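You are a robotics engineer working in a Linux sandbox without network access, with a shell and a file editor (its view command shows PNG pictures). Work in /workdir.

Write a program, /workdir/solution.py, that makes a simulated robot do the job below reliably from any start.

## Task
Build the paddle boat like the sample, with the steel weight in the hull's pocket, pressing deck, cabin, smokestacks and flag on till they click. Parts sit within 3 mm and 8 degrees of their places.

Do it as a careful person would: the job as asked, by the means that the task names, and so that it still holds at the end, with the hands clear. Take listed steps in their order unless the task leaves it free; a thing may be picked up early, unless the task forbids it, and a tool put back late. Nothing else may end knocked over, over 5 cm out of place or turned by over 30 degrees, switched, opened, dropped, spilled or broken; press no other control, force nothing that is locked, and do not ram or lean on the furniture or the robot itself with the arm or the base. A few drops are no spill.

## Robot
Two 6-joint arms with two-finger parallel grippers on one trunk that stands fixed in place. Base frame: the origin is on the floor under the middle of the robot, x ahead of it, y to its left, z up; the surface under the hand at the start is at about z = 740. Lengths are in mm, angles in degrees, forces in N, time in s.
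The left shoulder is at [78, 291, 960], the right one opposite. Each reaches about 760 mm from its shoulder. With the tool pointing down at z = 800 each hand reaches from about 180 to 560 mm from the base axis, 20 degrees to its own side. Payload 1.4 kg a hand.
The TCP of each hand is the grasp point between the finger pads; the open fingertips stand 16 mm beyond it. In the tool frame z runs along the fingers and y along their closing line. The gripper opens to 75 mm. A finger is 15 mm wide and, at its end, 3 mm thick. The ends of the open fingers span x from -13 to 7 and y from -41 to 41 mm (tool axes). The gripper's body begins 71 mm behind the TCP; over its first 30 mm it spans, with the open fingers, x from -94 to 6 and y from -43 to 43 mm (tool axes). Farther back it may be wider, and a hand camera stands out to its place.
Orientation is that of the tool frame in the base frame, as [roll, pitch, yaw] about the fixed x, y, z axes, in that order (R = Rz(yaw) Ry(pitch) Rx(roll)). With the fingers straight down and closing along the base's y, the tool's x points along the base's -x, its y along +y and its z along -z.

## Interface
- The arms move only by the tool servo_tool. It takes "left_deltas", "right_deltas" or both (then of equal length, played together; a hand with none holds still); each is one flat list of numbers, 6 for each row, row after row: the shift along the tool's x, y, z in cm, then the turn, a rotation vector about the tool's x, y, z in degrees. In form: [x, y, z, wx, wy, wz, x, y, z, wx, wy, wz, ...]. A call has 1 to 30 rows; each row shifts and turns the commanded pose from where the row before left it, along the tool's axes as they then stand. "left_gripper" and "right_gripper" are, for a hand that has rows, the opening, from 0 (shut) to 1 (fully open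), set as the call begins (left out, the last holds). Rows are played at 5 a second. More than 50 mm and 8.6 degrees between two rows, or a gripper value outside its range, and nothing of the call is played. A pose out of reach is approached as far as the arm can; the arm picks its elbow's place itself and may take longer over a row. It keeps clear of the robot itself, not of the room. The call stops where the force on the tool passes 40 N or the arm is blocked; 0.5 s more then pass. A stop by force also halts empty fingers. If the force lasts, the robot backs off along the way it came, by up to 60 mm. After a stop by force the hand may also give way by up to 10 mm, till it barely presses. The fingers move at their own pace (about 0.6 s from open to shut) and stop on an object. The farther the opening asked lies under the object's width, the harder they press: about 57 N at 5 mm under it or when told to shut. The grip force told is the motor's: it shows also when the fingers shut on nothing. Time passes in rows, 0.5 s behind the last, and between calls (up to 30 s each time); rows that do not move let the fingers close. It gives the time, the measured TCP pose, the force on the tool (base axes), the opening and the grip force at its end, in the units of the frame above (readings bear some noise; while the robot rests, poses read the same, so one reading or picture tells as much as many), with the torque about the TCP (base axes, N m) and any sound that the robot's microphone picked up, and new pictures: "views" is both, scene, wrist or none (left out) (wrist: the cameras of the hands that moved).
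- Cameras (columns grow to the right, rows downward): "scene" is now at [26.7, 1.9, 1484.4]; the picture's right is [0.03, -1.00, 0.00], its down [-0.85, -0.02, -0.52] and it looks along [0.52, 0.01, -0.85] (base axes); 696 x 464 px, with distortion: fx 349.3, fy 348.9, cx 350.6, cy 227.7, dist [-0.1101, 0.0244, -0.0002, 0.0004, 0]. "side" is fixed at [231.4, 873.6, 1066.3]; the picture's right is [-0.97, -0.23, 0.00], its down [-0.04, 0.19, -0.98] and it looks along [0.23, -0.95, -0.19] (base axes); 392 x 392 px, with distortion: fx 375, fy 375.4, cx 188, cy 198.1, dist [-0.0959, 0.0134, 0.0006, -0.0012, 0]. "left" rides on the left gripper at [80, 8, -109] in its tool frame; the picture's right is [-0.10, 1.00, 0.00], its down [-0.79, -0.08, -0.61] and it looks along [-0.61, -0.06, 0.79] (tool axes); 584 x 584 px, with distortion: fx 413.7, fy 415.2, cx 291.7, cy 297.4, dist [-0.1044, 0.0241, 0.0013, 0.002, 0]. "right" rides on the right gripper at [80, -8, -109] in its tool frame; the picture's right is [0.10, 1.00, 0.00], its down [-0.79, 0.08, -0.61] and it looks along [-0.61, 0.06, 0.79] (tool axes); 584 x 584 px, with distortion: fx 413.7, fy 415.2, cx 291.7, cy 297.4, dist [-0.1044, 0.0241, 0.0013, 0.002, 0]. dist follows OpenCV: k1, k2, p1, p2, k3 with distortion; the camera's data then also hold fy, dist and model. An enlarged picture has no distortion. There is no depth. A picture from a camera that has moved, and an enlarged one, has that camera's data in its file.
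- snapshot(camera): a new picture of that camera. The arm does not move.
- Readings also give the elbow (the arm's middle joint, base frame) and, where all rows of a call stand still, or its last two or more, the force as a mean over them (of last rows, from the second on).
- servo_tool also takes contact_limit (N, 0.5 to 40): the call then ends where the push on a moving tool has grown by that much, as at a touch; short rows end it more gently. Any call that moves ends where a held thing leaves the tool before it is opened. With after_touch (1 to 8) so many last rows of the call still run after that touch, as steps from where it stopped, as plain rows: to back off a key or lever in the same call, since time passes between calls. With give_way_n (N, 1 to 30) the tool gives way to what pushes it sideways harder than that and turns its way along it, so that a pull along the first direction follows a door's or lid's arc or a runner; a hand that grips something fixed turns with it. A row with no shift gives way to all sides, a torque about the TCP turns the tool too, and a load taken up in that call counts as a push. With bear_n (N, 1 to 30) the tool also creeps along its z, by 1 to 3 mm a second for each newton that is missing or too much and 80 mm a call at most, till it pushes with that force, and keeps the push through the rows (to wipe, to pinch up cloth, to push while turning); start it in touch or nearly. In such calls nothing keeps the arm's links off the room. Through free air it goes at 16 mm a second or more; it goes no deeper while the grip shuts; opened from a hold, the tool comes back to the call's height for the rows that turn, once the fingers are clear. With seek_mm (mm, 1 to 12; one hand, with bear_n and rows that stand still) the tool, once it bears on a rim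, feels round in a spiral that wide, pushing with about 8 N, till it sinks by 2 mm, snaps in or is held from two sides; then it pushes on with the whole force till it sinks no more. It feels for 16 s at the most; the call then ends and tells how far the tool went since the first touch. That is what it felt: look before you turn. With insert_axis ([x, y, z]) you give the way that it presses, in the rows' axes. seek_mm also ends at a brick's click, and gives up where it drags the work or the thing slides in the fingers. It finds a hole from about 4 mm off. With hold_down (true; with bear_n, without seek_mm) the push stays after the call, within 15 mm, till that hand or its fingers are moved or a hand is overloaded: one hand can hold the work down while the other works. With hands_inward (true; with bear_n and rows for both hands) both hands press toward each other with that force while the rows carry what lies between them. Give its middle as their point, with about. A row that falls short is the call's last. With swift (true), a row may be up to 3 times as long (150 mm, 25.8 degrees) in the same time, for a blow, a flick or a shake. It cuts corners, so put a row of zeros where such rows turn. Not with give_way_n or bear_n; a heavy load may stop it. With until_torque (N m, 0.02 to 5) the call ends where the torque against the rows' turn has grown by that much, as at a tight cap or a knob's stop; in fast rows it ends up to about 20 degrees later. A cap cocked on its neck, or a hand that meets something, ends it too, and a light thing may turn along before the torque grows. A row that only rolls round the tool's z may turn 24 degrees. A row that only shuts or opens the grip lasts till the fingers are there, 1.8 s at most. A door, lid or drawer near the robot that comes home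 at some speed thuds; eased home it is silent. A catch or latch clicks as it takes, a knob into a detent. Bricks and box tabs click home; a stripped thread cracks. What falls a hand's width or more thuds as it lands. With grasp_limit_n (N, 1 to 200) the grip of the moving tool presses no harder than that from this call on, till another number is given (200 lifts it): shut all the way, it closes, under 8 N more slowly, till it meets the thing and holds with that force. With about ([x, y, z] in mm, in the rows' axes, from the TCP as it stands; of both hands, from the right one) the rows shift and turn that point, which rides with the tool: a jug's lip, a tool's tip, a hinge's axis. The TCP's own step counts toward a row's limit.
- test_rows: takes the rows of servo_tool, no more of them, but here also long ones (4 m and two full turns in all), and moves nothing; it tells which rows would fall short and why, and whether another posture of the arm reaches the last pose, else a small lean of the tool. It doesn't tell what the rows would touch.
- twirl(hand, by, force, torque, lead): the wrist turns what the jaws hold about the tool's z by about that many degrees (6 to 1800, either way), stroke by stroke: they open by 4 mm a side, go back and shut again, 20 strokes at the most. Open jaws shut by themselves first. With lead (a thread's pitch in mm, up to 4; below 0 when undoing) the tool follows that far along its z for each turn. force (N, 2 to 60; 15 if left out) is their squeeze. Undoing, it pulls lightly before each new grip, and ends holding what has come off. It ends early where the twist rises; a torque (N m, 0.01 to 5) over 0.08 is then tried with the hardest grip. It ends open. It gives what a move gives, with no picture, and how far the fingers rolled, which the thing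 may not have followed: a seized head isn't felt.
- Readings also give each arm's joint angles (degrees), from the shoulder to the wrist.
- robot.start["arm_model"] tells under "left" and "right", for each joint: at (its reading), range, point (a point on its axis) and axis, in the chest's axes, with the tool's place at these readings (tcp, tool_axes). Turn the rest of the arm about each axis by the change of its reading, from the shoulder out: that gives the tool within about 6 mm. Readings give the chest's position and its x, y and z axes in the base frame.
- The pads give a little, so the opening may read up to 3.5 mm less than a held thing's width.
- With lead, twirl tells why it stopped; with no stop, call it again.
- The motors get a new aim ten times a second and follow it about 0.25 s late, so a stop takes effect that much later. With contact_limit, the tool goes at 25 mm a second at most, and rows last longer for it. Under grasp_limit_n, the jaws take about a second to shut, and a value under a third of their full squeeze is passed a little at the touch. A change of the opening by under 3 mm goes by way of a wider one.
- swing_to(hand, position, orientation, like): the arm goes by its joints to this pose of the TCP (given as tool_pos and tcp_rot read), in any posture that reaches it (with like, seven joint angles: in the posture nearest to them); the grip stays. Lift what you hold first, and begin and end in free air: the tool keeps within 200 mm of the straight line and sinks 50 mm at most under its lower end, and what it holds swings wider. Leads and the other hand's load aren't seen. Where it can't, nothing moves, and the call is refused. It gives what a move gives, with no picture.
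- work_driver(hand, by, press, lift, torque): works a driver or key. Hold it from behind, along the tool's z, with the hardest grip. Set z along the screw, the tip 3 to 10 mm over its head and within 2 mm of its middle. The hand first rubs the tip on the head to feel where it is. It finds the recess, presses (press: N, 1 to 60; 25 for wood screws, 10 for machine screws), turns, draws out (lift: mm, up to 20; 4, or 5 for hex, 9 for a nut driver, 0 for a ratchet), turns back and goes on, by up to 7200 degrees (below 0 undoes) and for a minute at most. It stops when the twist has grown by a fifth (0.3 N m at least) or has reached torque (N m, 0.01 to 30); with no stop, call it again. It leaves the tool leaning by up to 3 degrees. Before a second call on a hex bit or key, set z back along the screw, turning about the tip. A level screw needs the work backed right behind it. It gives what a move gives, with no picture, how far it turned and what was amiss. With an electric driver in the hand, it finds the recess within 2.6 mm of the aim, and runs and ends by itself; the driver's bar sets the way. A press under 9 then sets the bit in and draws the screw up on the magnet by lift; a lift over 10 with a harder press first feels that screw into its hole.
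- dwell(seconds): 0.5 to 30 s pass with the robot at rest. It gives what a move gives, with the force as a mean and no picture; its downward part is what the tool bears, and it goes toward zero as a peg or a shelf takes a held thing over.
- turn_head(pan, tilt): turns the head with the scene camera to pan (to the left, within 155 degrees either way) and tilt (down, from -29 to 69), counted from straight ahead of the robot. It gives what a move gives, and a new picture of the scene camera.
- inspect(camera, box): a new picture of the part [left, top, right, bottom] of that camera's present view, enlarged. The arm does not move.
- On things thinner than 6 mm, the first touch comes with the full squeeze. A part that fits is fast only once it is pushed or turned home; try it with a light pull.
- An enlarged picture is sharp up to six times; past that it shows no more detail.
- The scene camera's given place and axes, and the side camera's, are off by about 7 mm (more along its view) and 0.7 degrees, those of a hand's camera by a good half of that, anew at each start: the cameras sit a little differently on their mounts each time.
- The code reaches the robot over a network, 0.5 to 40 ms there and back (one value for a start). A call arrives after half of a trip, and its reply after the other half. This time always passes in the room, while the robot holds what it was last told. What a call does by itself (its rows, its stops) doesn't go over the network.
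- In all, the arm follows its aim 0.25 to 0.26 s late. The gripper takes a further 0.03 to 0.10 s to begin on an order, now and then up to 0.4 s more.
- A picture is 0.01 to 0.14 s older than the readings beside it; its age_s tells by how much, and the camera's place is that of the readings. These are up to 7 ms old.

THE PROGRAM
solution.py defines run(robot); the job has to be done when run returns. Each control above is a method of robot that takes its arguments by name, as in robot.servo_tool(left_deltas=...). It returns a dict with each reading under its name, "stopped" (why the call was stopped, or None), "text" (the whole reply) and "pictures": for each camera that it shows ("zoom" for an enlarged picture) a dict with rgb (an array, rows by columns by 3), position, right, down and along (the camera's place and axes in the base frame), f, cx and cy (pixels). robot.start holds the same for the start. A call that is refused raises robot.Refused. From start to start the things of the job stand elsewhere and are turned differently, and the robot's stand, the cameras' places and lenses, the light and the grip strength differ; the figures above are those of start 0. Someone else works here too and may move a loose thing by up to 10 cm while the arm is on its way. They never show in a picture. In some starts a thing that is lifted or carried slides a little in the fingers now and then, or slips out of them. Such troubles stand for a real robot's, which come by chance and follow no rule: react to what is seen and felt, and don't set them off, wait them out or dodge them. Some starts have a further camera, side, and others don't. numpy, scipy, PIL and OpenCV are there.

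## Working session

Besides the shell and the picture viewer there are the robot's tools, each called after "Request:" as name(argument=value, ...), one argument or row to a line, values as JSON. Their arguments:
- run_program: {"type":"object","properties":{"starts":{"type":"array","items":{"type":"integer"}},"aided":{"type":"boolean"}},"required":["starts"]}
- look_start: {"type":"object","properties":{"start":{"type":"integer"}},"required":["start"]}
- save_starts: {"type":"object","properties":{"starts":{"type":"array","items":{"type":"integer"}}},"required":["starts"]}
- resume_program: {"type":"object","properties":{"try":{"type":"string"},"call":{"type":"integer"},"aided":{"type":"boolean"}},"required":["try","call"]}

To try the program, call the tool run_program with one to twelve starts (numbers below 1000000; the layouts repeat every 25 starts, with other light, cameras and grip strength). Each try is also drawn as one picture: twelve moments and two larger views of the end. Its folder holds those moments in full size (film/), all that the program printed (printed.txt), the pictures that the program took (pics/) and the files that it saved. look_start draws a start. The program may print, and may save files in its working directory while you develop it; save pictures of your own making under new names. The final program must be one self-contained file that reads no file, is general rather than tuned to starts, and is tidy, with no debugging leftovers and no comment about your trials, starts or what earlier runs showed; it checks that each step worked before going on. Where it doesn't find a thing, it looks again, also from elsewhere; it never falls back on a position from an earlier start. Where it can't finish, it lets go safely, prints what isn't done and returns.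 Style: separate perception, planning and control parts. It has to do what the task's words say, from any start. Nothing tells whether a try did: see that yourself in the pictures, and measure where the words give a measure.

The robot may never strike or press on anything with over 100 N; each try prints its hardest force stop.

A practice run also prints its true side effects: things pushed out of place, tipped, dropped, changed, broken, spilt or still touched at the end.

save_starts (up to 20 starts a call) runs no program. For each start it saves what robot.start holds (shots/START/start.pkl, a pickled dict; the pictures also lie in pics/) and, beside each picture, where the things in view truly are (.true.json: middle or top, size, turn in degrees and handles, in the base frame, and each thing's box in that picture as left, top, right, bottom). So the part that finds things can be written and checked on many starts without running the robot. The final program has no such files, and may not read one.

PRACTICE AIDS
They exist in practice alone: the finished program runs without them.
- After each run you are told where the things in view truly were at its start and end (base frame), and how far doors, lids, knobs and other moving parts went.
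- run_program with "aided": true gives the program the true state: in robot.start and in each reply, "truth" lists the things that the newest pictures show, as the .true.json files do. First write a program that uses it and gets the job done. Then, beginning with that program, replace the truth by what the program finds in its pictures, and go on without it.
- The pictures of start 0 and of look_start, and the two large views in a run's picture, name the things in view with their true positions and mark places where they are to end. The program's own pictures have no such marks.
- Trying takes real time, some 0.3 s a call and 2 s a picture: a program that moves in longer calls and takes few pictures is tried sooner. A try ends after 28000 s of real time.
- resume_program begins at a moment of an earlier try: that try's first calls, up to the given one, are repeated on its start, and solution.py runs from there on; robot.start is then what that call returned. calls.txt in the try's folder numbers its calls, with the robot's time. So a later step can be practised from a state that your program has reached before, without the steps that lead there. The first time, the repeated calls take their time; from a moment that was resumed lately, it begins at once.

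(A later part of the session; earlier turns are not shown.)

Request:
run_program(
  starts=[247,248,249,250,251,252,253,254,255,256,257,258],
)

```text
start 247: the program ran to its end; ended at 433 s after 288 calls; force stops 0; side effects: none; picture: runs/043_start247/film.png
truly, at the start (base frame, mm): steel weight middle [510.0, 233.0, 757.0], turned -130.0 degrees; paddle wheel axle middle [542.0, 396.0, 770.0], turned -105.0 degrees; orange life ring middle [525.0, -171.0, 757.0], turned 2.0 degrees; white deck middle [731.0, 332.0, 764.0], turned -53.0 degrees; yellow cabin middle [735.0, 152.0, 768.0], turned 145.0 degrees; red smokestack middle [464.0, -160.0, 753.0], turned 155.0 degrees; red smokestack middle [553.0, -315.0, 765.0], turned 65.0 degrees; green flag middle [470.0, -63.0, 763.0], turned 171.0 degrees; red pennant middle [520.0, 495.0, 782.0], turned -90.0 degrees; red pennant middle [520.0, 558.0, 782.0], turned -90.0 degrees; purple pail middle [522.0, 632.0, 766.0], turned -90.0 degrees; yellow hopper middle [590.0, 498.0, 773.0], turned -90.0 degrees; boat work board middle [618.0, 50.0, 750.0], turned -90.0 degrees; blue hull middle [625.0, 56.0, 766.0], turned -90.0 degrees; green sieve middle [582.0, 593.0, 760.0], turned -90.0 degrees; sample boat middle [695.0, -193.0, 793.0], turned -90.0 degrees
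truly, at the end (base frame, mm): steel weight middle [624.0, 77.0, 761.0], turned -90.0 degrees; paddle wheel axle middle [626.0, 76.0, 772.0], turned -91.0 degrees; orange life ring middle [625.0, 116.0, 788.0], turned 6.0 degrees; white deck middle [624.0, 57.0, 788.0], turned -90.0 degrees; yellow cabin middle [624.0, 64.0, 799.0], turned 90.0 degrees; red smokestack middle [625.0, 79.0, 821.0], turned -175.0 degrees; red smokestack middle [624.0, 49.0, 821.0], turned 113.0 degrees; green flag middle [624.0, 5.0, 807.0], turned -91.0 degrees
Setback: the deck is not where it was.
The boat is built.

start 248: the program ran to its end; ended at 415 s after 284 calls; force stops 0; side effects: none; picture: runs/043_start248/film.png
truly, at the start (base frame, mm): steel weight middle [433.0, 204.0, 757.0], turned -135.0 degrees; paddle wheel axle middle [535.0, 376.0, 770.0], turned -10.0 degrees; orange life ring middle [392.0, 25.0, 757.0], turned 98.0 degrees; white deck middle [603.0, 67.0, 762.0], turned 57.0 degrees; yellow cabin middle [609.0, 311.0, 764.0], turned 159.0 degrees; red smokestack middle [358.0, 128.0, 765.0], turned -35.0 degrees; red smokestack middle [397.0, -84.0, 765.0], turned 110.0 degrees; green flag middle [324.0, -187.0, 763.0], turned 141.0 degrees; red pennant middle [370.0, 495.0, 782.0], turned -90.0 degrees; blue hull middle [475.0, 56.0, 766.0], turned -90.0 degrees; boat work board middle [467.0, 50.0, 750.0], turned -90.0 degrees; yellow hopper middle [440.0, 498.0, 773.0], turned -90.0 degrees; red pennant middle [370.0, 558.0, 782.0], turned -90.0 degrees; sample boat middle [545.0, -193.0, 793.0], turned -90.0 degrees; sample mill middle [543.0, 539.0, 878.0], turned -90.0 degrees; green sieve middle [432.0, 593.0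, 760.0], turned -90.0 degrees
truly, at the end (base frame, mm): steel weight middle [474.0, 77.0, 761.0], turned 90.0 degrees; paddle wheel axle middle [474.0, 76.0, 772.0], turned -91.0 degrees; orange life ring middle [475.0, 117.0, 788.0], turned 84.0 degrees; white deck middle [474.0, 57.0, 788.0], turned -90.0 degrees; yellow cabin middle [474.0, 64.0, 799.0], turned 90.0 degrees; red smokestack middle [475.0, 79.0, 821.0], turned -38.0 degrees; red smokestack middle [474.0, 49.0, 821.0], turned 94.0 degrees; green flag middle [474.0, 5.0, 807.0], turned -90.0 degrees
The boat is built.

start 249: the program ran to its end; ended at 399 s after 259 calls; force stops 0; side effects: none; picture: runs/043_start249/film.png
truly, at the start (base frame, mm): steel weight middle [626.0, 250.0, 757.0], turned 160.0 degrees; paddle wheel axle middle [484.0, 268.0, 770.0], turned -98.0 degrees; orange life ring middle [382.0, -166.0, 752.0], turned -154.0 degrees; white deck middle [642.0, 132.0, 764.0], turned 109.0 degrees; yellow cabin middle [615.0, 332.0, 768.0], turned 57.0 degrees; red smokestack middle [455.0, 116.0, 765.0], turned -4.0 degrees; red smokestack middle [406.0, -227.0, 765.0], turned -37.0 degrees; green flag middle [437.0, -134.0, 775.0], turned -67.0 degrees; red pennant middle [420.0, 495.0, 782.0], turned -90.0 degrees; red pennant middle [420.0, 558.0, 782.0], turned -90.0 degrees; yellow hopper middle [490.0, 498.0, 773.0], turned -90.0 degrees; purple pail middle [422.0, 632.0, 766.0], turned -90.0 degrees; sample boat middle [595.0, -193.0, 793.0], turned -90.0 degrees; boat work board middle [518.0, 50.0, 750.0], turned -90.0 degrees; blue hull middle [525.0, 56.0, 766.0], turned -90.0 degrees; green sieve middle [482.0, 593.0, 760.0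], turned -90.0 degrees
truly, at the end (base frame, mm): steel weight middle [524.0, 76.0, 761.0], turned 90.0 degrees; paddle wheel axle middle [525.0, 75.0, 772.0], turned -90.0 degrees; orange life ring middle [524.0, 115.0, 788.0], turned -37.0 degrees; white deck middle [524.0, 57.0, 788.0], turned -90.0 degrees; yellow cabin middle [524.0, 64.0, 799.0], turned 90.0 degrees; red smokestack middle [524.0, 79.0, 821.0], turned -2.0 degrees; red smokestack middle [524.0, 49.0, 821.0], turned 12.0 degrees; green flag middle [525.0, 5.0, 807.0], turned -88.0 degrees
Setback: no grip reaches the life ring.
The boat is built.

start 250: the program ran to its end; ended at 327 s after 241 calls; force stops 0; side effects: none; picture: runs/043_start250/film.png
truly, at the start (base frame, mm): steel weight middle [358.0, 34.0, 757.0], turned -34.0 degrees; paddle wheel axle middle [408.0, 253.0, 770.0], turned 130.0 degrees; orange life ring middle [375.0, 105.0, 757.0], turned -118.0 degrees; white deck middle [591.0, 246.0, 764.0], turned -102.0 degrees; yellow cabin middle [465.0, 232.0, 768.0], turned -85.0 degrees; red smokestack middle [342.0, -89.0, 765.0], turned 144.0 degrees; red smokestack middle [466.0, -278.0, 765.0], turned -60.0 degrees; green flag middle [392.0, -266.0, 775.0], turned 78.0 degrees; boat work board middle [468.0, 50.0, 750.0], turned -90.0 degrees; blue hull middle [475.0, 56.0, 766.0], turned -90.0 degrees; sample boat middle [545.0, -193.0, 793.0], turned -90.0 degrees; red pennant middle [370.0, 495.0, 782.0], turned -90.0 degrees; yellow hopper middle [440.0, 498.0, 773.0], turned -90.0 degrees
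truly, at the end (base frame, mm): steel weight middle [474.0, 74.0, 761.0], turned -90.0 degrees; paddle wheel axle middle [474.0, 75.0, 772.0], turned 90.0 degrees; orange life ring middle [475.0, 114.0, 788.0], turned -131.0 degrees; white deck middle [474.0, 56.0, 788.0], turned -90.0 degrees; yellow cabin middle [474.0, 63.0, 799.0], turned -91.0 degrees; red smokestack middle [474.0, 78.0, 821.0], turned 173.0 degrees; red smokestack middle [474.0, 48.0, 821.0], turned 1.0 degrees; green flag middle [474.0, 4.0, 807.0], turned -90.0 degrees; red pennant middle [370.0, 495.0, 782.0], turned -90.0 degrees
The boat is built.

start 251: the program ran to its end; ended at 366 s after 243 calls; force stops 0; side effects: none; picture: runs/043_start251/film.png
truly, at the start (base frame, mm): steel weight middle [377.0, 96.0, 753.0], turned 144.0 degrees; paddle wheel axle middle [674.0, -35.0, 758.0], turned -7.0 degrees; orange life ring middle [459.0, -395.0, 757.0], turned 172.0 degrees; white deck middle [595.0, 136.0, 764.0], turned -93.0 degrees; yellow cabin middle [669.0, 171.0, 756.0], turned -80.0 degrees; red smokestack middle [419.0, -117.0, 765.0], turned 36.0 degrees; red smokestack middle [422.0, -294.0, 765.0], turned -95.0 degrees; green flag middle [365.0, -217.0, 763.0], turned -41.0 degrees; blue hull middle [525.0, -94.0, 766.0], turned -90.0 degrees; boat work board middle [518.0, -100.0, 750.0], turned -90.0 degrees; sample boat middle [595.0, -343.0, 793.0], turned -90.0 degrees; red pennant middle [420.0, 345.0, 782.0], turned -90.0 degrees; yellow hopper middle [490.0, 348.0, 773.0], turned -90.0 degrees; red pennant middle [420.0, 408.0, 782.0], turned -90.0 degrees
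truly, at the end (base frame, mm): steel weight middle [524.0, -74.0, 761.0], turned 90.0 degrees; paddle wheel axle middle [524.0, -75.0, 772.0], turned -90.0 degrees; orange life ring middle [524.0, -36.0, 788.0], turned -111.0 degrees; white deck middle [524.0, -93.0, 788.0], turned -90.0 degrees; yellow cabin middle [524.0, -86.0, 799.0], turned -90.0 degrees; red smokestack middle [524.0, -71.0, 821.0], turned 36.0 degrees; red smokestack middle [524.0, -101.0, 821.0], turned -36.0 degrees; green flag middle [524.0, -145.0, 807.0], turned -89.0 degrees; red pennant middle [420.0, 345.0, 782.0], turned -90.0 degrees; red pennant middle [420.0, 408.0, 782.0], turned -90.0 degrees; yellow hopper middle [490.0, 348.0, 773.0], turned -90.0 degrees
The boat is built.

start 252: the program ran to its end; ended at 535 s after 321 calls; force stops 0; side effects: none; picture: runs/043_start252/film.png
truly, at the start (base frame, mm): steel weight middle [600.0, -260.0, 753.0], turned 109.0 degrees; paddle wheel axle middle [568.0, 59.0, 765.0], turned -157.0 degrees; orange life ring middle [282.0, -250.0, 757.0], turned 170.0 degrees; white deck middle [599.0, -168.0, 764.0], turned -41.0 degrees; yellow cabin middle [475.0, -351.0, 768.0], turned 30.0 degrees; red smokestack middle [353.0, -228.0, 765.0], turned 155.0 degrees; red smokestack middle [181.0, -471.0, 765.0], turned 65.0 degrees; green flag middle [409.0, -367.0, 775.0], turned 149.0 degrees; blue hull middle [411.0, -260.0, 766.0], turned -135.0 degrees; sample boat middle [284.0, -487.0, 793.0], turned -135.0 degrees; boat work board middle [401.0, -260.0, 750.0], turned -135.0 degrees
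truly, at the end (base frame, mm): steel weight middle [425.0, -247.0, 761.0], turned 45.0 degrees; paddle wheel axle middle [425.0, -247.0, 772.0], turned -135.0 degrees; orange life ring middle [453.0, -219.0, 788.0], turned 170.0 degrees; white deck middle [411.0, -261.0, 788.0], turned -135.0 degrees; yellow cabin middle [416.0, -256.0, 799.0], turned 45.0 degrees; red smokestack middle [390.0, -178.0, 761.0], turned -77.0 degrees; red smokestack middle [181.0, -471.0, 765.0], turned 65.0 degrees; green flag middle [409.0, -367.0, 775.0], turned 149.0 degrees; sample boat middle [284.0, -487.0, 793.0], turned -135.0 degrees; blue hull middle [411.0, -261.0, 766.0], turned -135.0 degrees
Setback: the steel weight is not where it was.
Setback: there is no free way.
Setback: there is no free way.
Setback: there is no free way.
Setback: there is no free way.
Setback: there is no free way.
Setback: there is no free way.
Setback: there is no free way.
Setback: there is no free way.
Setback: there is no free way.
Stopped: the smokestack could not be fitted.
Not done: smokestack, smokestack, flag.

start 253: the program ran to its end; ended at 344 s after 234 calls; force stops 0; side effects: none; picture: runs/043_start253/film.png
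truly, at the start (base frame, mm): steel weight middle [354.0, -148.0, 757.0], turned 38.0 degrees; paddle wheel axle middle [449.0, 219.0, 770.0], turned 89.0 degrees; orange life ring middle [321.0, -305.0, 745.0], turned -32.0 degrees; white deck middle [603.0, 6.0, 762.0], turned 77.0 degrees; yellow cabin middle [349.0, 226.0, 768.0], turned 169.0 degrees; red smokestack middle [473.0, 27.0, 765.0], turned 60.0 degrees; red smokestack middle [422.0, -450.0, 765.0], turned -42.0 degrees; green flag middle [389.0, -238.0, 775.0], turned -7.0 degrees; red pennant middle [370.0, 345.0, 782.0], turned -90.0 degrees; red pennant middle [370.0, 408.0, 782.0], turned -90.0 degrees; yellow hopper middle [440.0, 348.0, 773.0], turned -90.0 degrees; purple pail middle [372.0, 482.0, 766.0], turned -90.0 degrees; green sieve middle [432.0, 443.0, 760.0], turned -90.0 degrees; sample mill middle [543.0, 389.0, 878.0], turned -90.0 degrees; white catch pan middle [380.0, 555.0, 760.0], turned -2.0 degrees; teal mill foot middle [465.0, 579.0, 767.0], turned -90.0 degrees
truly, at the end (base frame, mm): steel weight middle [474.0, -73.0, 761.0], turned 90.0 degrees; paddle wheel axle middle [475.0, -74.0, 772.0], turned 90.0 degrees; orange life ring middle [475.0, -33.0, 788.0], turned -98.0 degrees; white deck middle [475.0, -93.0, 788.0], turned -90.0 degrees; yellow cabin middle [475.0, -86.0, 799.0], turned 91.0 degrees; red smokestack middle [475.0, -71.0, 821.0], turned 56.0 degrees; red smokestack middle [475.0, -101.0, 821.0], turned 44.0 degrees; green flag middle [475.0, -145.0, 807.0], turned -89.0 degrees; red pennant middle [370.0, 345.0, 782.0], turned -90.0 degrees; sample mill middle [543.0, 389.0, 878.0], turned -90.0 degrees; red pennant middle [370.0, 408.0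, 782.0], turned -90.0 degrees; yellow hopper middle [440.0, 348.0, 773.0], turned -90.0 degrees; purple pail middle [372.0, 482.0, 766.0], turned -90.0 degrees
The boat is built.

start 254: the program ran to its end; ended at 434 s after 279 calls; force stops 0; side effects: none; picture: runs/043_start254/film.png
truly, at the start (base frame, mm): steel weight middle [464.0, 35.0, 757.0], turned -87.0 degrees; paddle wheel axle middle [481.0, 318.0, 770.0], turned -140.0 degrees; orange life ring middle [648.0, 38.0, 757.0], turned -43.0 degrees; white deck middle [678.0, 233.0, 764.0], turned 105.0 degrees; yellow cabin middle [451.0, 214.0, 768.0], turned 41.0 degrees; red smokestack middle [448.0, -216.0, 765.0], turned 132.0 degrees; red smokestack middle [514.0, -267.0, 765.0], turned -155.0 degrees; green flag middle [496.0, -204.0, 775.0], turned -48.0 degrees; boat work board middle [568.0, 50.0, 750.0], turned -90.0 degrees; blue hull middle [575.0, 56.0, 766.0], turned -90.0 degrees; sample boat middle [645.0, -193.0, 793.0], turned -90.0 degrees
truly, at the end (base frame, mm): steel weight middle [574.0, 76.0, 761.0], turned -91.0 degrees; paddle wheel axle middle [576.0, 75.0, 772.0], turned -91.0 degrees; orange life ring middle [575.0, 115.0, 788.0], turned -26.0 degrees; white deck middle [575.0, 56.0, 788.0], turned -90.0 degrees; yellow cabin middle [575.0, 63.0, 799.0], turned 89.0 degrees; red smokestack middle [575.0, 78.0, 821.0], turned 173.0 degrees; red smokestack middle [575.0, 48.0, 821.0], turned -122.0 degrees; green flag middle [574.0, 4.0, 807.0], turned -90.0 degrees
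The boat is built.

start 255: the program ran to its end; ended at 360 s after 250 calls; force stops 0; side effects: none; picture: runs/043_start255/film.png
truly, at the start (base frame, mm): steel weight middle [383.0, 78.0, 757.0], turned -111.0 degrees; paddle wheel axle middle [455.0, 319.0, 769.0], turned -118.0 degrees; orange life ring middle [344.0, -87.0, 757.0], turned 146.0 degrees; white deck middle [551.0, 151.0, 764.0], turned 108.0 degrees; yellow cabin middle [571.0, -1.0, 768.0], turned -4.0 degrees; red smokestack middle [373.0, 17.0, 765.0], turned 120.0 degrees; red smokestack middle [456.0, -311.0, 765.0], turned 64.0 degrees; green flag middle [334.0, -210.0, 775.0], turned -174.0 degrees; red pennant middle [370.0, 395.0, 782.0], turned -90.0 degrees; red pennant middle [370.0, 458.0, 782.0], turned -90.0 degrees; purple pail middle [372.0, 532.0, 766.0], turned -90.0 degrees; yellow hopper middle [440.0, 398.0, 773.0], turned -90.0 degrees; green sieve middle [432.0, 493.0, 760.0], turned -90.0 degrees; sample mill middle [543.0, 439.0, 878.0], turned -90.0 degrees; white catch pan middle [380.0, 605.0, 760.0], turned -2.0 degrees; blue hull middle [475.0, -44.0, 766.0], turned -90.0 degrees
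truly, at the end (base frame, mm): steel weight middle [474.0, -24.0, 761.0], turned -90.0 degrees; paddle wheel axle middle [474.0, -24.0, 772.0], turned -90.0 degrees; orange life ring middle [475.0, 15.0, 788.0], turned 158.0 degrees; white deck middle [475.0, -43.0, 788.0], turned -90.0 degrees; yellow cabin middle [475.0, -36.0, 799.0], turned -90.0 degrees; red smokestack middle [475.0, -21.0, 821.0], turned 105.0 degrees; red smokestack middle [475.0, -51.0, 821.0], turned 124.0 degrees; green flag middle [475.0, -95.0, 807.0], turned -90.0 degrees; red pennant middle [370.0, 395.0, 782.0], turned -90.0 degrees; yellow hopper middle [440.0, 398.0, 773.0], turned -90.0 degrees; sample mill middle [543.0, 439.0, 878.0], turned -90.0 degrees; red pennant middle [370.0, 458.0, 782.0], turned -90.0 degrees
The boat is built.

start 256: the program ran to its end; ended at 358 s after 239 calls; force stops 0; side effects: none; picture: runs/043_start256/film.png
truly, at the start (base frame, mm): steel weight middle [384.0, 196.0, 757.0], turned -21.0 degrees; paddle wheel axle middle [309.0, 313.0, 770.0], turned -17.0 degrees; orange life ring middle [335.0, -225.0, 757.0], turned 157.0 degrees; white deck middle [495.0, 236.0, 764.0], turned -93.0 degrees; yellow cabin middle [506.0, 55.0, 768.0], turned 102.0 degrees; red smokestack middle [505.0, 129.0, 765.0], turned 134.0 degrees; red smokestack middle [265.0, 162.0, 753.0], turned 35.0 degrees; green flag middle [321.0, -337.0, 775.0], turned -147.0 degrees; blue hull middle [425.0, 6.0, 766.0], turned -90.0 degrees; boat work board middle [418.0, 0.0, 750.0], turned -90.0 degrees; sample boat middle [495.0, -243.0, 793.0], turned -90.0 degrees; yellow hopper middle [390.0, 448.0, 773.0], turned -90.0 degrees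; red pennant middle [320.0, 445.0, 782.0], turned -90.0 degrees; sample mill middle [493.0, 489.0, 878.0], turned -90.0 degrees; red pennant middle [320.0, 508.0, 782.0], turned -90.0 degrees; green sieve middle [382.0, 543.0, 760.0], turned -90.0 degrees
truly, at the end (base frame, mm): steel weight middle [424.0, 24.0, 761.0], turned -90.0 degrees; paddle wheel axle middle [425.0, 24.0, 772.0], turned -90.0 degrees; orange life ring middle [424.0, 67.0, 788.0], turned 176.0 degrees; white deck middle [424.0, 6.0, 788.0], turned -90.0 degrees; yellow cabin middle [424.0, 13.0, 799.0], turned 91.0 degrees; red smokestack middle [424.0, 28.0, 821.0], turned 131.0 degrees; red smokestack middle [424.0, -2.0, 821.0], turned 20.0 degrees; green flag middle [425.0, -46.0, 807.0], turned -90.0 degrees; sample mill middle [493.0, 489.0, 878.0], turned -90.0 degrees; red pennant middle [320.0, 445.0, 782.0], turned -90.0 degrees; yellow hopper middle [390.0, 448.0, 773.0], turned -90.0 degrees; sample boat middle [495.0, -243.0, 793.0], turned -90.0 degrees
Setback: the steel weight is not where it was.
The boat is built.

start 257: the program ran to its end; ended at 325 s after 228 calls; force stops 0; side effects: none; picture: runs/043_start257/film.png
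truly, at the start (base frame, mm): steel weight middle [364.0, -68.0, 745.0], turned -71.0 degrees; paddle wheel axle middle [482.0, 217.0, 771.0], turned 47.0 degrees; orange life ring middle [435.0, -164.0, 757.0], turned 68.0 degrees; white deck middle [595.0, 136.0, 764.0], turned -93.0 degrees; yellow cabin middle [503.0, 51.0, 768.0], turned -49.0 degrees; red smokestack middle [413.0, -359.0, 765.0], turned -163.0 degrees; red smokestack middle [431.0, 42.0, 765.0], turned -122.0 degrees; green flag middle [396.0, -245.0, 775.0], turned 103.0 degrees; red pennant middle [420.0, 408.0, 782.0], turned -90.0 degrees; purple pail middle [422.0, 482.0, 766.0], turned -90.0 degrees; red pennant middle [420.0, 345.0, 782.0], turned -90.0 degrees; white catch pan middle [430.0, 555.0, 760.0], turned -2.0 degrees; green sieve middle [482.0, 443.0, 760.0], turned -90.0 degrees; yellow hopper middle [490.0, 348.0, 773.0], turned -90.0 degrees; sample mill middle [593.0, 389.0, 878.0], turned -90.0 degrees; white top plate middle [430.0, 665.0, 761.0], turned -90.0 degrees
truly, at the end (base frame, mm): steel weight middle [524.0, -76.0, 761.0], turned 90.0 degrees; paddle wheel axle middle [526.0, -75.0, 772.0], turned 90.0 degrees; orange life ring middle [523.0, -36.0, 788.0], turned 85.0 degrees; white deck middle [524.0, -94.0, 788.0], turned -90.0 degrees; yellow cabin middle [524.0, -87.0, 799.0], turned -90.0 degrees; red smokestack middle [524.0, -102.0, 821.0], turned -84.0 degrees; red smokestack middle [524.0, -72.0, 821.0], turned -139.0 degrees; green flag middle [525.0, -146.0, 807.0], turned -89.0 degrees; red pennant middle [420.0, 345.0, 782.0], turned -90.0 degrees; red pennant middle [420.0, 408.0, 782.0], turned -90.0 degrees; yellow hopper middle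 [490.0, 348.0, 773.0], turned -90.0 degrees
The boat is built.

start 258: the program ran to its end; ended at 369 s after 252 calls; force stops 0; side effects: none; picture: runs/043_start258/film.png
truly, at the start (base frame, mm): steel weight middle [460.0, 27.0, 757.0], turned -175.0 degrees; paddle wheel axle middle [421.0, 378.0, 770.0], turned -69.0 degrees; orange life ring middle [610.0, 56.0, 757.0], turned 174.0 degrees; white deck middle [457.0, 247.0, 764.0], turned -116.0 degrees; yellow cabin middle [598.0, 153.0, 768.0], turned 80.0 degrees; red smokestack middle [510.0, -206.0, 765.0], turned -130.0 degrees; red smokestack middle [473.0, -52.0, 765.0], turned -45.0 degrees; green flag middle [432.0, -281.0, 775.0], turned -167.0 degrees; blue hull middle [525.0, 56.0, 766.0], turned -90.0 degrees; boat work board middle [518.0, 50.0, 750.0], turned -90.0 degrees; sample boat middle [595.0, -193.0, 793.0], turned -90.0 degrees; red pennant middle [420.0, 495.0, 782.0], turned -90.0 degrees
truly, at the end (base frame, mm): steel weight middle [525.0, 75.0, 761.0], turned 90.0 degrees; paddle wheel axle middle [524.0, 75.0, 772.0], turned 90.0 degrees; orange life ring middle [526.0, 115.0, 788.0], turned -170.0 degrees; white deck middle [525.0, 56.0, 788.0], turned -90.0 degrees; yellow cabin middle [525.0, 63.0, 799.0], turned 90.0 degrees; red smokestack middle [525.0, 48.0, 821.0], turned -85.0 degrees; red smokestack middle [525.0, 78.0, 821.0], turned -33.0 degrees; green flag middle [525.0, 4.0, 807.0], turned -90.0 degrees
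Setback: the paddle wheel axle is not where it was.
Setback: the life ring is not where it was.
The boat is built.
```

```bash
cd /workdir; ls; ls dev; cat lg.sh; wc -l dev/*.py; cat solution.py
```

```text
all_truth.txt
bench.py
build.py
cal.pkl
dev
dev_solution.py
ed.py
exp_pop.py
exp_pull.py
exp_re.py
final.py
fing.pkl
lg.sh
mont.py
ov.py
pics
runs
shots
solution.py
st1.py
st2.py
st3.py
st4.py
st5.py
st6.py
start0
t1.py
t10.py
t11.py
t12.py
t13.py
t14.py
t15.py
t16.py
t17.py
t18.py
t19.py
t2.py
t20.py
t21.py
t22.py
t23.py
t24.py
t25.py
t26.py
t27.py
t28.py
t29.py
t3.py
t4.py
t5.py
t6.py
t7.py
t8.py
t9.py
tv.py
v
__pycache__
arm.py
devlog.py
explore.py
eyes.py
fit.py
geom.py
head.txt
kin.py
kin0.py
models.py
plan.py
pm.py
scene.py
see.py
shapes.py
task.py
tools0.py
truth.py
#!/bin/bash
# lg.sh run from to [width] [exclude]
grep -v -e nudge -e "  camera" -e taken -e checkpoint -e boats -e "${5:-zzzz}" runs/$1*/log.txt -h | awk -v a=${2:-0} -v b=${3:-9999} '$1>=a && $1<=b' | sed -e 's/  */ /g' -e 's/\[ /[/g' | cut -c1-${4:-150}
   256 dev/arm.py
    61 dev/devlog.py
    52 dev/explore.py
   276 dev/eyes.py
   254 dev/fit.py
    80 dev/geom.py
   169 dev/kin.py
    21 dev/kin0.py
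   262 dev/models.py
   443 dev/plan.py
    85 dev/pm.py
   169 dev/scene.py
   264 dev/see.py
   175 dev/shapes.py
   409 dev/task.py
    59 dev/tools0.py
    18 dev/truth.py
  3053 total
import sys;sys.path.insert(0,'/workdir/dev')
import task
from task import *
RESUME=None
if RESUME:
    init=Builder.__init__
    def resumed(b,robot):
        init(b,robot);resume(b,'/workdir/runs/'+RESUME)
    Builder.__init__=resumed
ONLY=None
if ONLY:
    def build(b):
        if b.scene is None: b.prepare()
        for kind,seat in b.scene.open_steps()[:ONLY]: b.mount(kind,seat)
        b.park_all()
    Builder.build=build
# v3
```

```bash
cd /workdir; cat dev/task.py
```

```text
from eyes import *
from plan import *
from contextlib import suppress

TRIES = 9
RUB_FORCES = (0.8, 1.3)
PRESS_FORCES = (3.0, 5.0, 7.0, 9.0, 12.0, 15.0, 19.0, 19.0)


class Builder:
    """Does the job, step by step."""

    def __init__(self, robot):
        self.rig = Rig(robot)
        self.eyes = Eyes(self.rig)
        self.arms = []

    @property
    def scene(self):
        return self.eyes.scene

    @property
    def clicked(self):
        """Whether one more part has clicked on than the boat has so far."""
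        return self.rig.clicks > self.scene.clicks()

    def park(self, arm):
        if np.abs(arm.q - PARKED).max() > 3.0:
            self.travel(arm, PARKED)
        if arm.adrift:
            arm.anchor()

    def park_all(self):
        for arm in self.arms:
            self.park(arm)

    def travel(self, arm, goal, opening=None):
        """Takes an arm to joint angles by a free way, with the other arm parked; the narrower the way, the slower."""
        for other in self.arms:
            if other is not arm and goal is not PARKED:
                self.park(other)
        legs, margin = Space(self.scene, self.arms).route(arm, goal, max(arm.opening, opening or 0.0), arm.held)
        log("route", len(legs), margin)  # dev
        arm.follow(legs, margin if arm.held is None else 0.8 * margin, opening)
        arm.bias = np.eye(4)

    def prepare(self):
        for arm in self.rig.arms.values():
            arm.follow([[PARKED]], opening=75.0)
            arm.anchor()
        self.eyes.survey()
        for hand, arm in self.rig.arms.items():
            start = self.rig.robot.start
            arm.model = ArmModel(hand, self.scene.base, inverse(read_pose(start, hand)) @ reported_pose(start["pictures"][hand]))
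        for arm in self.rig.arms.values():
            self.arms.append(arm)
            if not self.calibrate(arm):
                self.park(arm)
                self.arms.remove(arm)

    def calibrate(self, arm):
        """Shows the hull to the hand's camera from several sides; tells whether the arm can be used."""
        seen, tried = 0, []
        while seen < 3 and len(tried) < 6:
            views = viewpoints(Space(self.scene, self.arms), arm, np.array([0, 0, 14.0]), 200.0 if seen else 250.0, 15.0 if seen else 30.0)
            if not views:
                break
            q = max((view[0] for view in views[:12]), key=lambda q: min((np.linalg.norm(q - other) for other in tried), default=0))
            tried.append(q)
            self.travel(arm, q)
            seen += self.eyes.sight_boats(arm, first=not seen)
        log("calibrated", arm.hand, seen, arm.model.errors)  # dev
        return seen >= 2

    def locate(self, kind, seat):
        """The nearest loose part of a kind, if there is one; where none is known, the head and then the hands look."""
        def known():
            return min((part for part in self.scene.loose if part.kind is kind), key=lambda part: gap(part.pose, seat)[0], default=None)

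        for spacing in (115.0, 95.0):
            if not known():
                self.park_all()
                self.eyes.survey()
            if not known():
                self.look_at(HULL.centre, kind)
            spots, unseen = list(table_points(spacing)), self.eyes.unseen
            while spots and not known():
                spot = spots.pop(int(np.argmax([(np.linalg.norm(unseen - spot, axis=1) < 90).sum() for spot in spots])))
                unseen = unseen[np.linalg.norm(unseen - spot, axis=1) > 90]
                self.look_at(spot, kind)
        return known()

    def look_at(self, spot, kind, lost=None):
        """Looks for a part around a spot with the hand that has the steepest view of it."""
        space = Space(self.scene, self.arms)
        views = [(ray[2], arm, q) for arm in self.arms for q, ray in viewpoints(space, arm, spot, 230.0, 40.0)[:2]]
        for _, arm, q in sorted(views, key=lambda view: view[0]):
            with suppress(Setback):
                self.travel(arm, q, 75.0)
                return self.eyes.search(arm, kind, lost)

    def peer(self, arm, part):
        """Takes a hand to where its camera sees as much as it can of a part in or behind the boat."""
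        views = viewpoints(Space(self.scene, self.arms), arm, part.middle, 180.0, 15.0)
        if views:
            self.travel(arm, min((q for q, _ in views), key=lambda q: round(4 * self.scene.hidden(part, arm.model.eye(q)))))

    def confirm(self, arm, part, spread=None):
        """Makes sure that a loose part lies about where it is thought to."""
        if not self.eyes.sight(arm, part, spread):
            self.eyes.search(arm, part.kind, lost=part)
            raise Setback(f"the {part.kind.name} is not where it was")

    def grasp(self, transfer, part):
        """Goes to a part and shuts the fingers on it."""
        arm, grip = transfer.arm, transfer.grip
        planned = part.pose
        twin = inverse(planned) @ transfer.pick.pose

        def tool(back=0.0):
            return part.pose @ twin @ grip.pose @ shift(z=-back)

        arm.bias = np.eye(4)
        if self.scene.hidden(part, arm.model.eye(arm.joints(tool(STANDOFF)))) > HIDDEN / 2:
            self.peer(arm, part)
            self.confirm(arm, part)
        self.travel(arm, arm.joints(tool(STANDOFF)), transfer.pick.opening)
        for back in (STANDOFF - 12.0, 0.0):
            self.confirm(arm, part)
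            if gap(planned, part.pose)[0] > 10.0 or gap(planned, part.pose)[1] > 14.0:
                raise Setback(f"the {part.kind.name} lies otherwise than planned")
            arm.line(tool(back), pace=9.0, tolerance=None if back else 1.3)
        arm.grip(0.0)
        log("gripped", arm.opening, grip.width)  # dev
        if not -4.5 < arm.opening - grip.width < 0.3:
            arm.grip(transfer.pick.opening)
            arm.line(tool(STANDOFF), pace=8.0)
            self.eyes.search(arm, part.kind, lost=part)
            raise Setback(f"the grip on the {part.kind.name} failed")
        self.scene.loose.remove(part)
        slid = np.clip((inverse(arm.tool) @ tool())[:3, 3], -3.0, 3.0) * [1, 0, 1]
        arm.held, arm.width = Part(part.kind, shift(*slid) @ inverse(grip.pose)), grip.width

    def check_held(self, arm, seat):
        """Looks at the held part; returns how far it is from its seat."""
        if not (arm.holding and self.eyes.sight_held(arm, seat)):
            raise Setback(f"the {arm.held.kind.name} does not show in the hand")
        return -arm.miss(seat @ inverse(arm.held.pose), arm.held.pose[:3, 3])

    def carry(self, arm, seat, height):
        """Lifts the held part and brings it over a seat."""
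        arm.line(shift(z=14.0) @ arm.tool, pace=6.0)
        arm.bias = np.eye(4)
        self.travel(arm, arm.joints(shift(z=height) @ seat @ inverse(arm.held.pose)))

    def line_up(self, arm, seat):
        """Brings the held part a little over its fit, so that sinking will take it in; returns how far over."""
        part, kind = arm.held, arm.held.kind
        pitch, yaw = max(0.3, 0.6 * np.radians(kind.shape.high[0])), 0.0 if kind.axis == 2 else np.radians(kind.shape.radius)
        weights = np.array([1, 1, 0.2 * kind.play, 0.3, pitch, yaw])

        def left():
            return arm.aim(shift(z=kind.lead) @ seat @ inverse(part.pose), part.pose[:3, 3], kind.hover)

        for _ in range(6):
            if max(np.linalg.norm(left()[0] * weights), abs(left()[0][2]), 1.8 * np.linalg.norm(left()[0][3:5])) > 3.5:
                slope = arm.jacobian(part.pose[:3, 3])[:3, 1]
                arm.line(shift(*(kind.hover * slope / slope[2] + [0, 0, kind.lead])) @ seat @ inverse(part.pose), pace=6.0)
            arm.settle(left, weights, 0.8 * kind.play)
            height = self.check_held(arm, seat)[2] - kind.lead
            log("lined", height, left()[0])  # dev
            if best_nudge(*left(), weights, kind.play) is None:
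                break
        return max(height, 0.0)

    def feel_rim(self, arm, seat):
        """Rests the held weight on its pocket's rim. In a steep view, that tells its distance from the camera."""
        part = arm.held
        rim = shift(*np.copysign(4.0, arm.tool[:2, 2])) @ seat
        arm.sink(self.line_up(arm, rim) + 7.0, part.pose[:3, 3])
        rise = np.clip(part.kind.lead - self.check_held(arm, rim)[2], -4.5, 4.5)
        steep = ramp(unit(arm.eye - seat[:3, 3])[2], 0.35, 0.6)
        part.felt = along_sight(arm.tool @ part.pose, arm.eye, rise) * [steep, steep, 1] @ arm.tool[:3, :3]
        part.pose = shift(*part.felt) @ part.pose
        log("felt", rise, self.check_held(arm, seat), arm.force)  # dev

    def corner_in(self, arm, seat):
        """Starts the weight in its pocket, which has no chamfer: one corner first, which is then slid into the pocket's."""
        kind = arm.held.kind
        self.feel_rim(arm, seat)
        for x, y, cocked in (corner_starts(Space(self.scene, self.arms), arm, seat) * 6)[:6]:
            arm.line(shift(z=7.0) @ arm.tool, pace=4.0)
            arm.sink(self.line_up(arm, cocked) + 5.0, arm.held.pose[:3, 3])
            point = arm.held.pose[:3, 3]
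            arm.shove([(0, 3.0 * y, 0), (3.0 * x, 0, 0)] * 2, point)
            arm.push([x, y, -1.5], point, seat @ inverse(arm.held.pose), pace=1.0)
            off = self.check_held(arm, seat)
            log("sunk", 0.8, np.array([x, y]), off, arm.force)  # dev
            if off[2] < kind.lead - kind.bite:
                return seat
        arm.line(shift(z=7.0) @ arm.tool, pace=4.0)
        raise Setback(f"the {kind.name} does not go in")

    def engage(self, arm, seat):
        """Gets the held part started in its fit; returns the seat as it was felt."""
        kind = arm.held.kind
        aim = Aim(seat[:3, 3] - arm.eye, kind.play)
        for _ in range(8):
            spot = aim.best()
            arm.sink(self.line_up(arm, shift(*spot) @ seat) + 4.0, arm.held.pose[:3, 3])
            for force in RUB_FORCES + (None,):
                if self.clicked:
                    return shift(*spot) @ seat
                off = self.check_held(arm, seat)
                log("sunk", force, spot, off, arm.force)  # dev
                if off[2] < kind.lead - kind.bite:
                    return shift(*spot) @ seat
                aim.missed(off[:2])
                if force is None or np.linalg.norm(off[:2] - spot) > 3.0:
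                    break
                arm.sink(1.5, arm.held.pose[:3, 3])
                arm.rub(force, arm.held.pose[:3, 3])
            arm.line(shift(z=6.0) @ arm.tool, pace=4.0)
        raise Setback(f"the {kind.name} does not go in")

    def lower(self, arm, seat):
        """Lowers the held part to the middle of a loose fit."""
        point = arm.held.pose[:3, 3]
        arm.line(shift(z=-1.5) @ seat @ inverse(arm.held.pose), pace=2.5)
        for _ in range(3):
            off = self.check_held(arm, seat)
            log("lowered", off, arm.force)  # dev
            if arm.held.kind is AXLE and np.linalg.norm(off[:2]) > 1.7:
                arm.line(shift(z=3.0) @ arm.tool, pace=2.5)
                arm.settle(lambda: arm.aim(seat @ inverse(arm.held.pose), point, 2.0), (1, 1, 0.2, 0.3, 0.3, 0.3), 0.8, 5)
            elif off[2] < 1.2:
                return
            arm.sink(4.0, point)
        if arm.held.kind is WEIGHT and off[2] > 2.0:
            raise Setback("the steel weight does not go down")

    def press(self, arm, seat):
        """Lowers the held part into a tight fit and presses harder and harder, till it has clicked.

        After a pop it may be on already, so it is only pressed lightly: more could loosen the part under it."""
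        goal, point = seat @ inverse(arm.held.pose), arm.held.pose[:3, 3]
        arm.line(shift(z=-1.5) @ goal, pace=2.5)
        log("lowered", arm.miss(goal, point), arm.force)  # dev
        for force in PRESS_FORCES:
            if self.clicked or self.rig.popped and force > 9.0:
                break
            if force > 7.0 and not self.rig.popped:
                arm.rub(2.0, point)
            if not self.clicked:
                arm.push([0, 0, -force], point, goal)
                log("pushed", force, arm.miss(goal, point), arm.force)  # dev
        arm.push([0, 0, -1.0], point, goal)

    def release(self, arm, stop, seated=False):
        """Lets go and backs off; returns the part, which then counts as loose."""
        pose = arm.tool @ arm.held.pose @ inverse(stop.pose) @ stop.rest
        part = Part(arm.held.kind, pose if seated else laid(pose, stop.rest))
        arm.held = None
        self.scene.loose.append(part)
        arm.grip(stop.opening)
        arm.line(arm.tool @ shift(z=-STANDOFF), pace=8.0)
        return part

    def look_over(self, arm, part, spread=None):
        """Looks how a part lies that was just let go."""
        if self.scene.hidden(part, arm.eye) > 0.75 * HIDDEN or not self.eyes.sight(arm, part, spread):
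            self.peer(arm, part)
            self.confirm(arm, part, spread)

    def put_down(self, arm, stop):
        self.carry(arm, stop.pose, HOVER)
        self.eyes.sight_held(arm, stop.pose)
        arm.line(shift(z=-1.5) @ stop.pose @ inverse(arm.held.pose), pace=4.0)
        self.look_over(arm, self.release(arm, stop))

    def check_seated(self, arm, part, seat):
        """Makes sure that a part is home. A click leaves no doubt of that, except of the way the flag points."""
        kind = part.kind
        if self.clicked and kind is not FLAG:
            return
        self.look_over(arm, part, SET_DOWN)
        if kind is WEIGHT:
            part.pose = shift(*along_sight(part.pose, arm.eye, np.clip(seat[2, 3] - part.pose[2, 3], -3.0, 3.0))) @ part.pose
        aside, above, angle = seat_error(kind, part.pose, seat)
        log("RESULT", kind.name, part.pose[:3, 3] - seat[:3, 3], angle, "clicked", self.clicked)  # dev
        if kind.clicks and not (self.clicked or self.rig.popped and started(part, seat)):
            raise Setback(f"the {kind.name} has not clicked on")
        if angle > 7.0 if kind.clicks else np.hypot(aside, above) > 2.3 or angle > 4.0:
            raise Setback(f"the {kind.name} does not sit right")

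    def fit_in(self, transfer, part):
        """Takes the part that was just grasped to its seat, and enters it in the boat if it is then home."""
        arm, kind, seat = transfer.arm, part.kind, transfer.drop.pose
        if self.clicked or started(part, seat):
            felt = nearest_twin(kind, arm.tool @ arm.held.pose, seat)
        else:
            self.carry(arm, seat, HOVER + kind.lead)
            self.check_held(arm, seat)
            felt = self.corner_in(arm, seat) if kind is WEIGHT else self.engage(arm, seat)
        if kind.clicks:
            self.press(arm, felt)
        else:
            self.lower(arm, felt)
        self.eyes.sight_held(arm, seat)
        part = self.release(arm, transfer.drop, seated=True)
        self.check_seated(arm, part, seat)
        self.scene.loose.remove(part)
        self.scene.set_built(self.scene.built + [Part(kind, seat)])

    def recover(self, transfer):
        """After a setback: sets down what the hand still holds, and takes the hand clear."""
        arm = transfer.arm
        if arm.holding and self.clicked:
            self.release(arm, transfer.drop, seated=True)
        elif arm.holding:
            self.put_down(arm, Planner(self.scene, self.arms, arm.held).set_aside(transfer))
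        elif arm.held is not None:
            log("LOST", arm.tool @ arm.held.pose[:, 3])  # dev
            arm.held = None
            arm.line(shift(z=30.0) @ arm.tool)
        elif Space(self.scene, self.arms).room(arm, arm.q, arm.tool, arm.opening) < 8.0:
            arm.line(arm.tool @ shift(z=-STANDOFF / 2))
        if arm.adrift:
            self.park(arm)

    def plan(self, part, seat, failed):
        """The part's next transfer; where there is none, the part is looked at more closely."""
        try:
            return Planner(self.scene, self.arms, part, failed).transfer(seat)
        except Setback:
            self.look_at(part.middle, part.kind, lost=part)
            raise

    def mount(self, kind, seat):
        """Gets a part of a kind into its seat."""
        failed, pending = [], None
        for _ in range(TRIES):
            try:
                if pending is not None:
                    self.recover(pending)
                    pending = None
                checkpoint(self)  # dev
                part = self.locate(kind, seat)
                if part is None:
                    print(f"The {kind.name} is nowhere to be seen.")
                    break
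                transfer = pending = self.plan(part, seat, failed)
                log("PLAN", kind.name, transfer.arm.hand, transfer.cost, "final", transfer.final, "w", transfer.grip.width, transfer.pick.opening, transfer.drop.opening, part.middle, "tilt", np.degrees(np.arccos([-(s.pose @ transfer.grip.pose)[2, 2] for s in (transfer.pick, transfer.drop)])))  # dev
                self.grasp(transfer, part)
                if transfer.final:
                    return self.fit_in(transfer, part)
                self.put_down(transfer.arm, transfer.drop)
                pending = None
            except (Setback, ValueError) as setback:
                log("SETBACK", repr(setback), "" if isinstance(setback, Setback) else __import__("traceback").format_exc())  # dev
                print(f"Setback: {setback}.")
                failed += [pending] if pending is not None else []
        if pending is not None:
            self.recover(pending)
        raise Setback(f"the {kind.name} could not be fitted")

    def secure(self):
        """A pop does not tell which part came loose, so they are pressed on anew, the last one first, till it is made good."""
        for part in [part for part in reversed(self.scene.built) if part.kind.clicks] * 2:
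            if self.rig.clicks < self.scene.clicks():
                self.mount(part.kind, self.scene.loosen(part))
        if self.rig.clicks < self.scene.clicks():
            print("There was a pop, but no part clicks when it is pressed again.")
        self.rig.clicks, self.rig.popped = self.scene.clicks(), False

    def build(self):
        if self.scene is None:  # dev
            self.prepare()
        for _ in range(3):
            for kind, seat in self.scene.open_steps():
                self.mount(kind, seat)
                self.secure()
            self.park_all()
            self.eyes.review()
            if not self.scene.open_steps():
                return

    def withdraw(self):
        """Lets go of what a hand still holds, as low as it can, and takes the hands clear."""
        for arm in self.arms:
            with suppress(Setback):
                if arm.holding:
                    arm.feel_down()
                    arm.grip(arm.width + 12.0)
                    arm.line(arm.tool @ shift(z=-STANDOFF), pace=8.0)
                arm.held = None
                self.park(arm)


def run(robot):
    builder = Builder(robot)
    try:
        builder.build()
    except Exception as trouble:
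        log("STOPPED", __import__("traceback").format_exc())  # dev
        print(f"Stopped: {trouble}.")
        builder.withdraw()
    steps = BUILD_ORDER if builder.scene is None else builder.scene.open_steps()
    print("Not done: " + ", ".join(kind.name for kind, _ in steps) + "." if steps else "The boat is built.")
```

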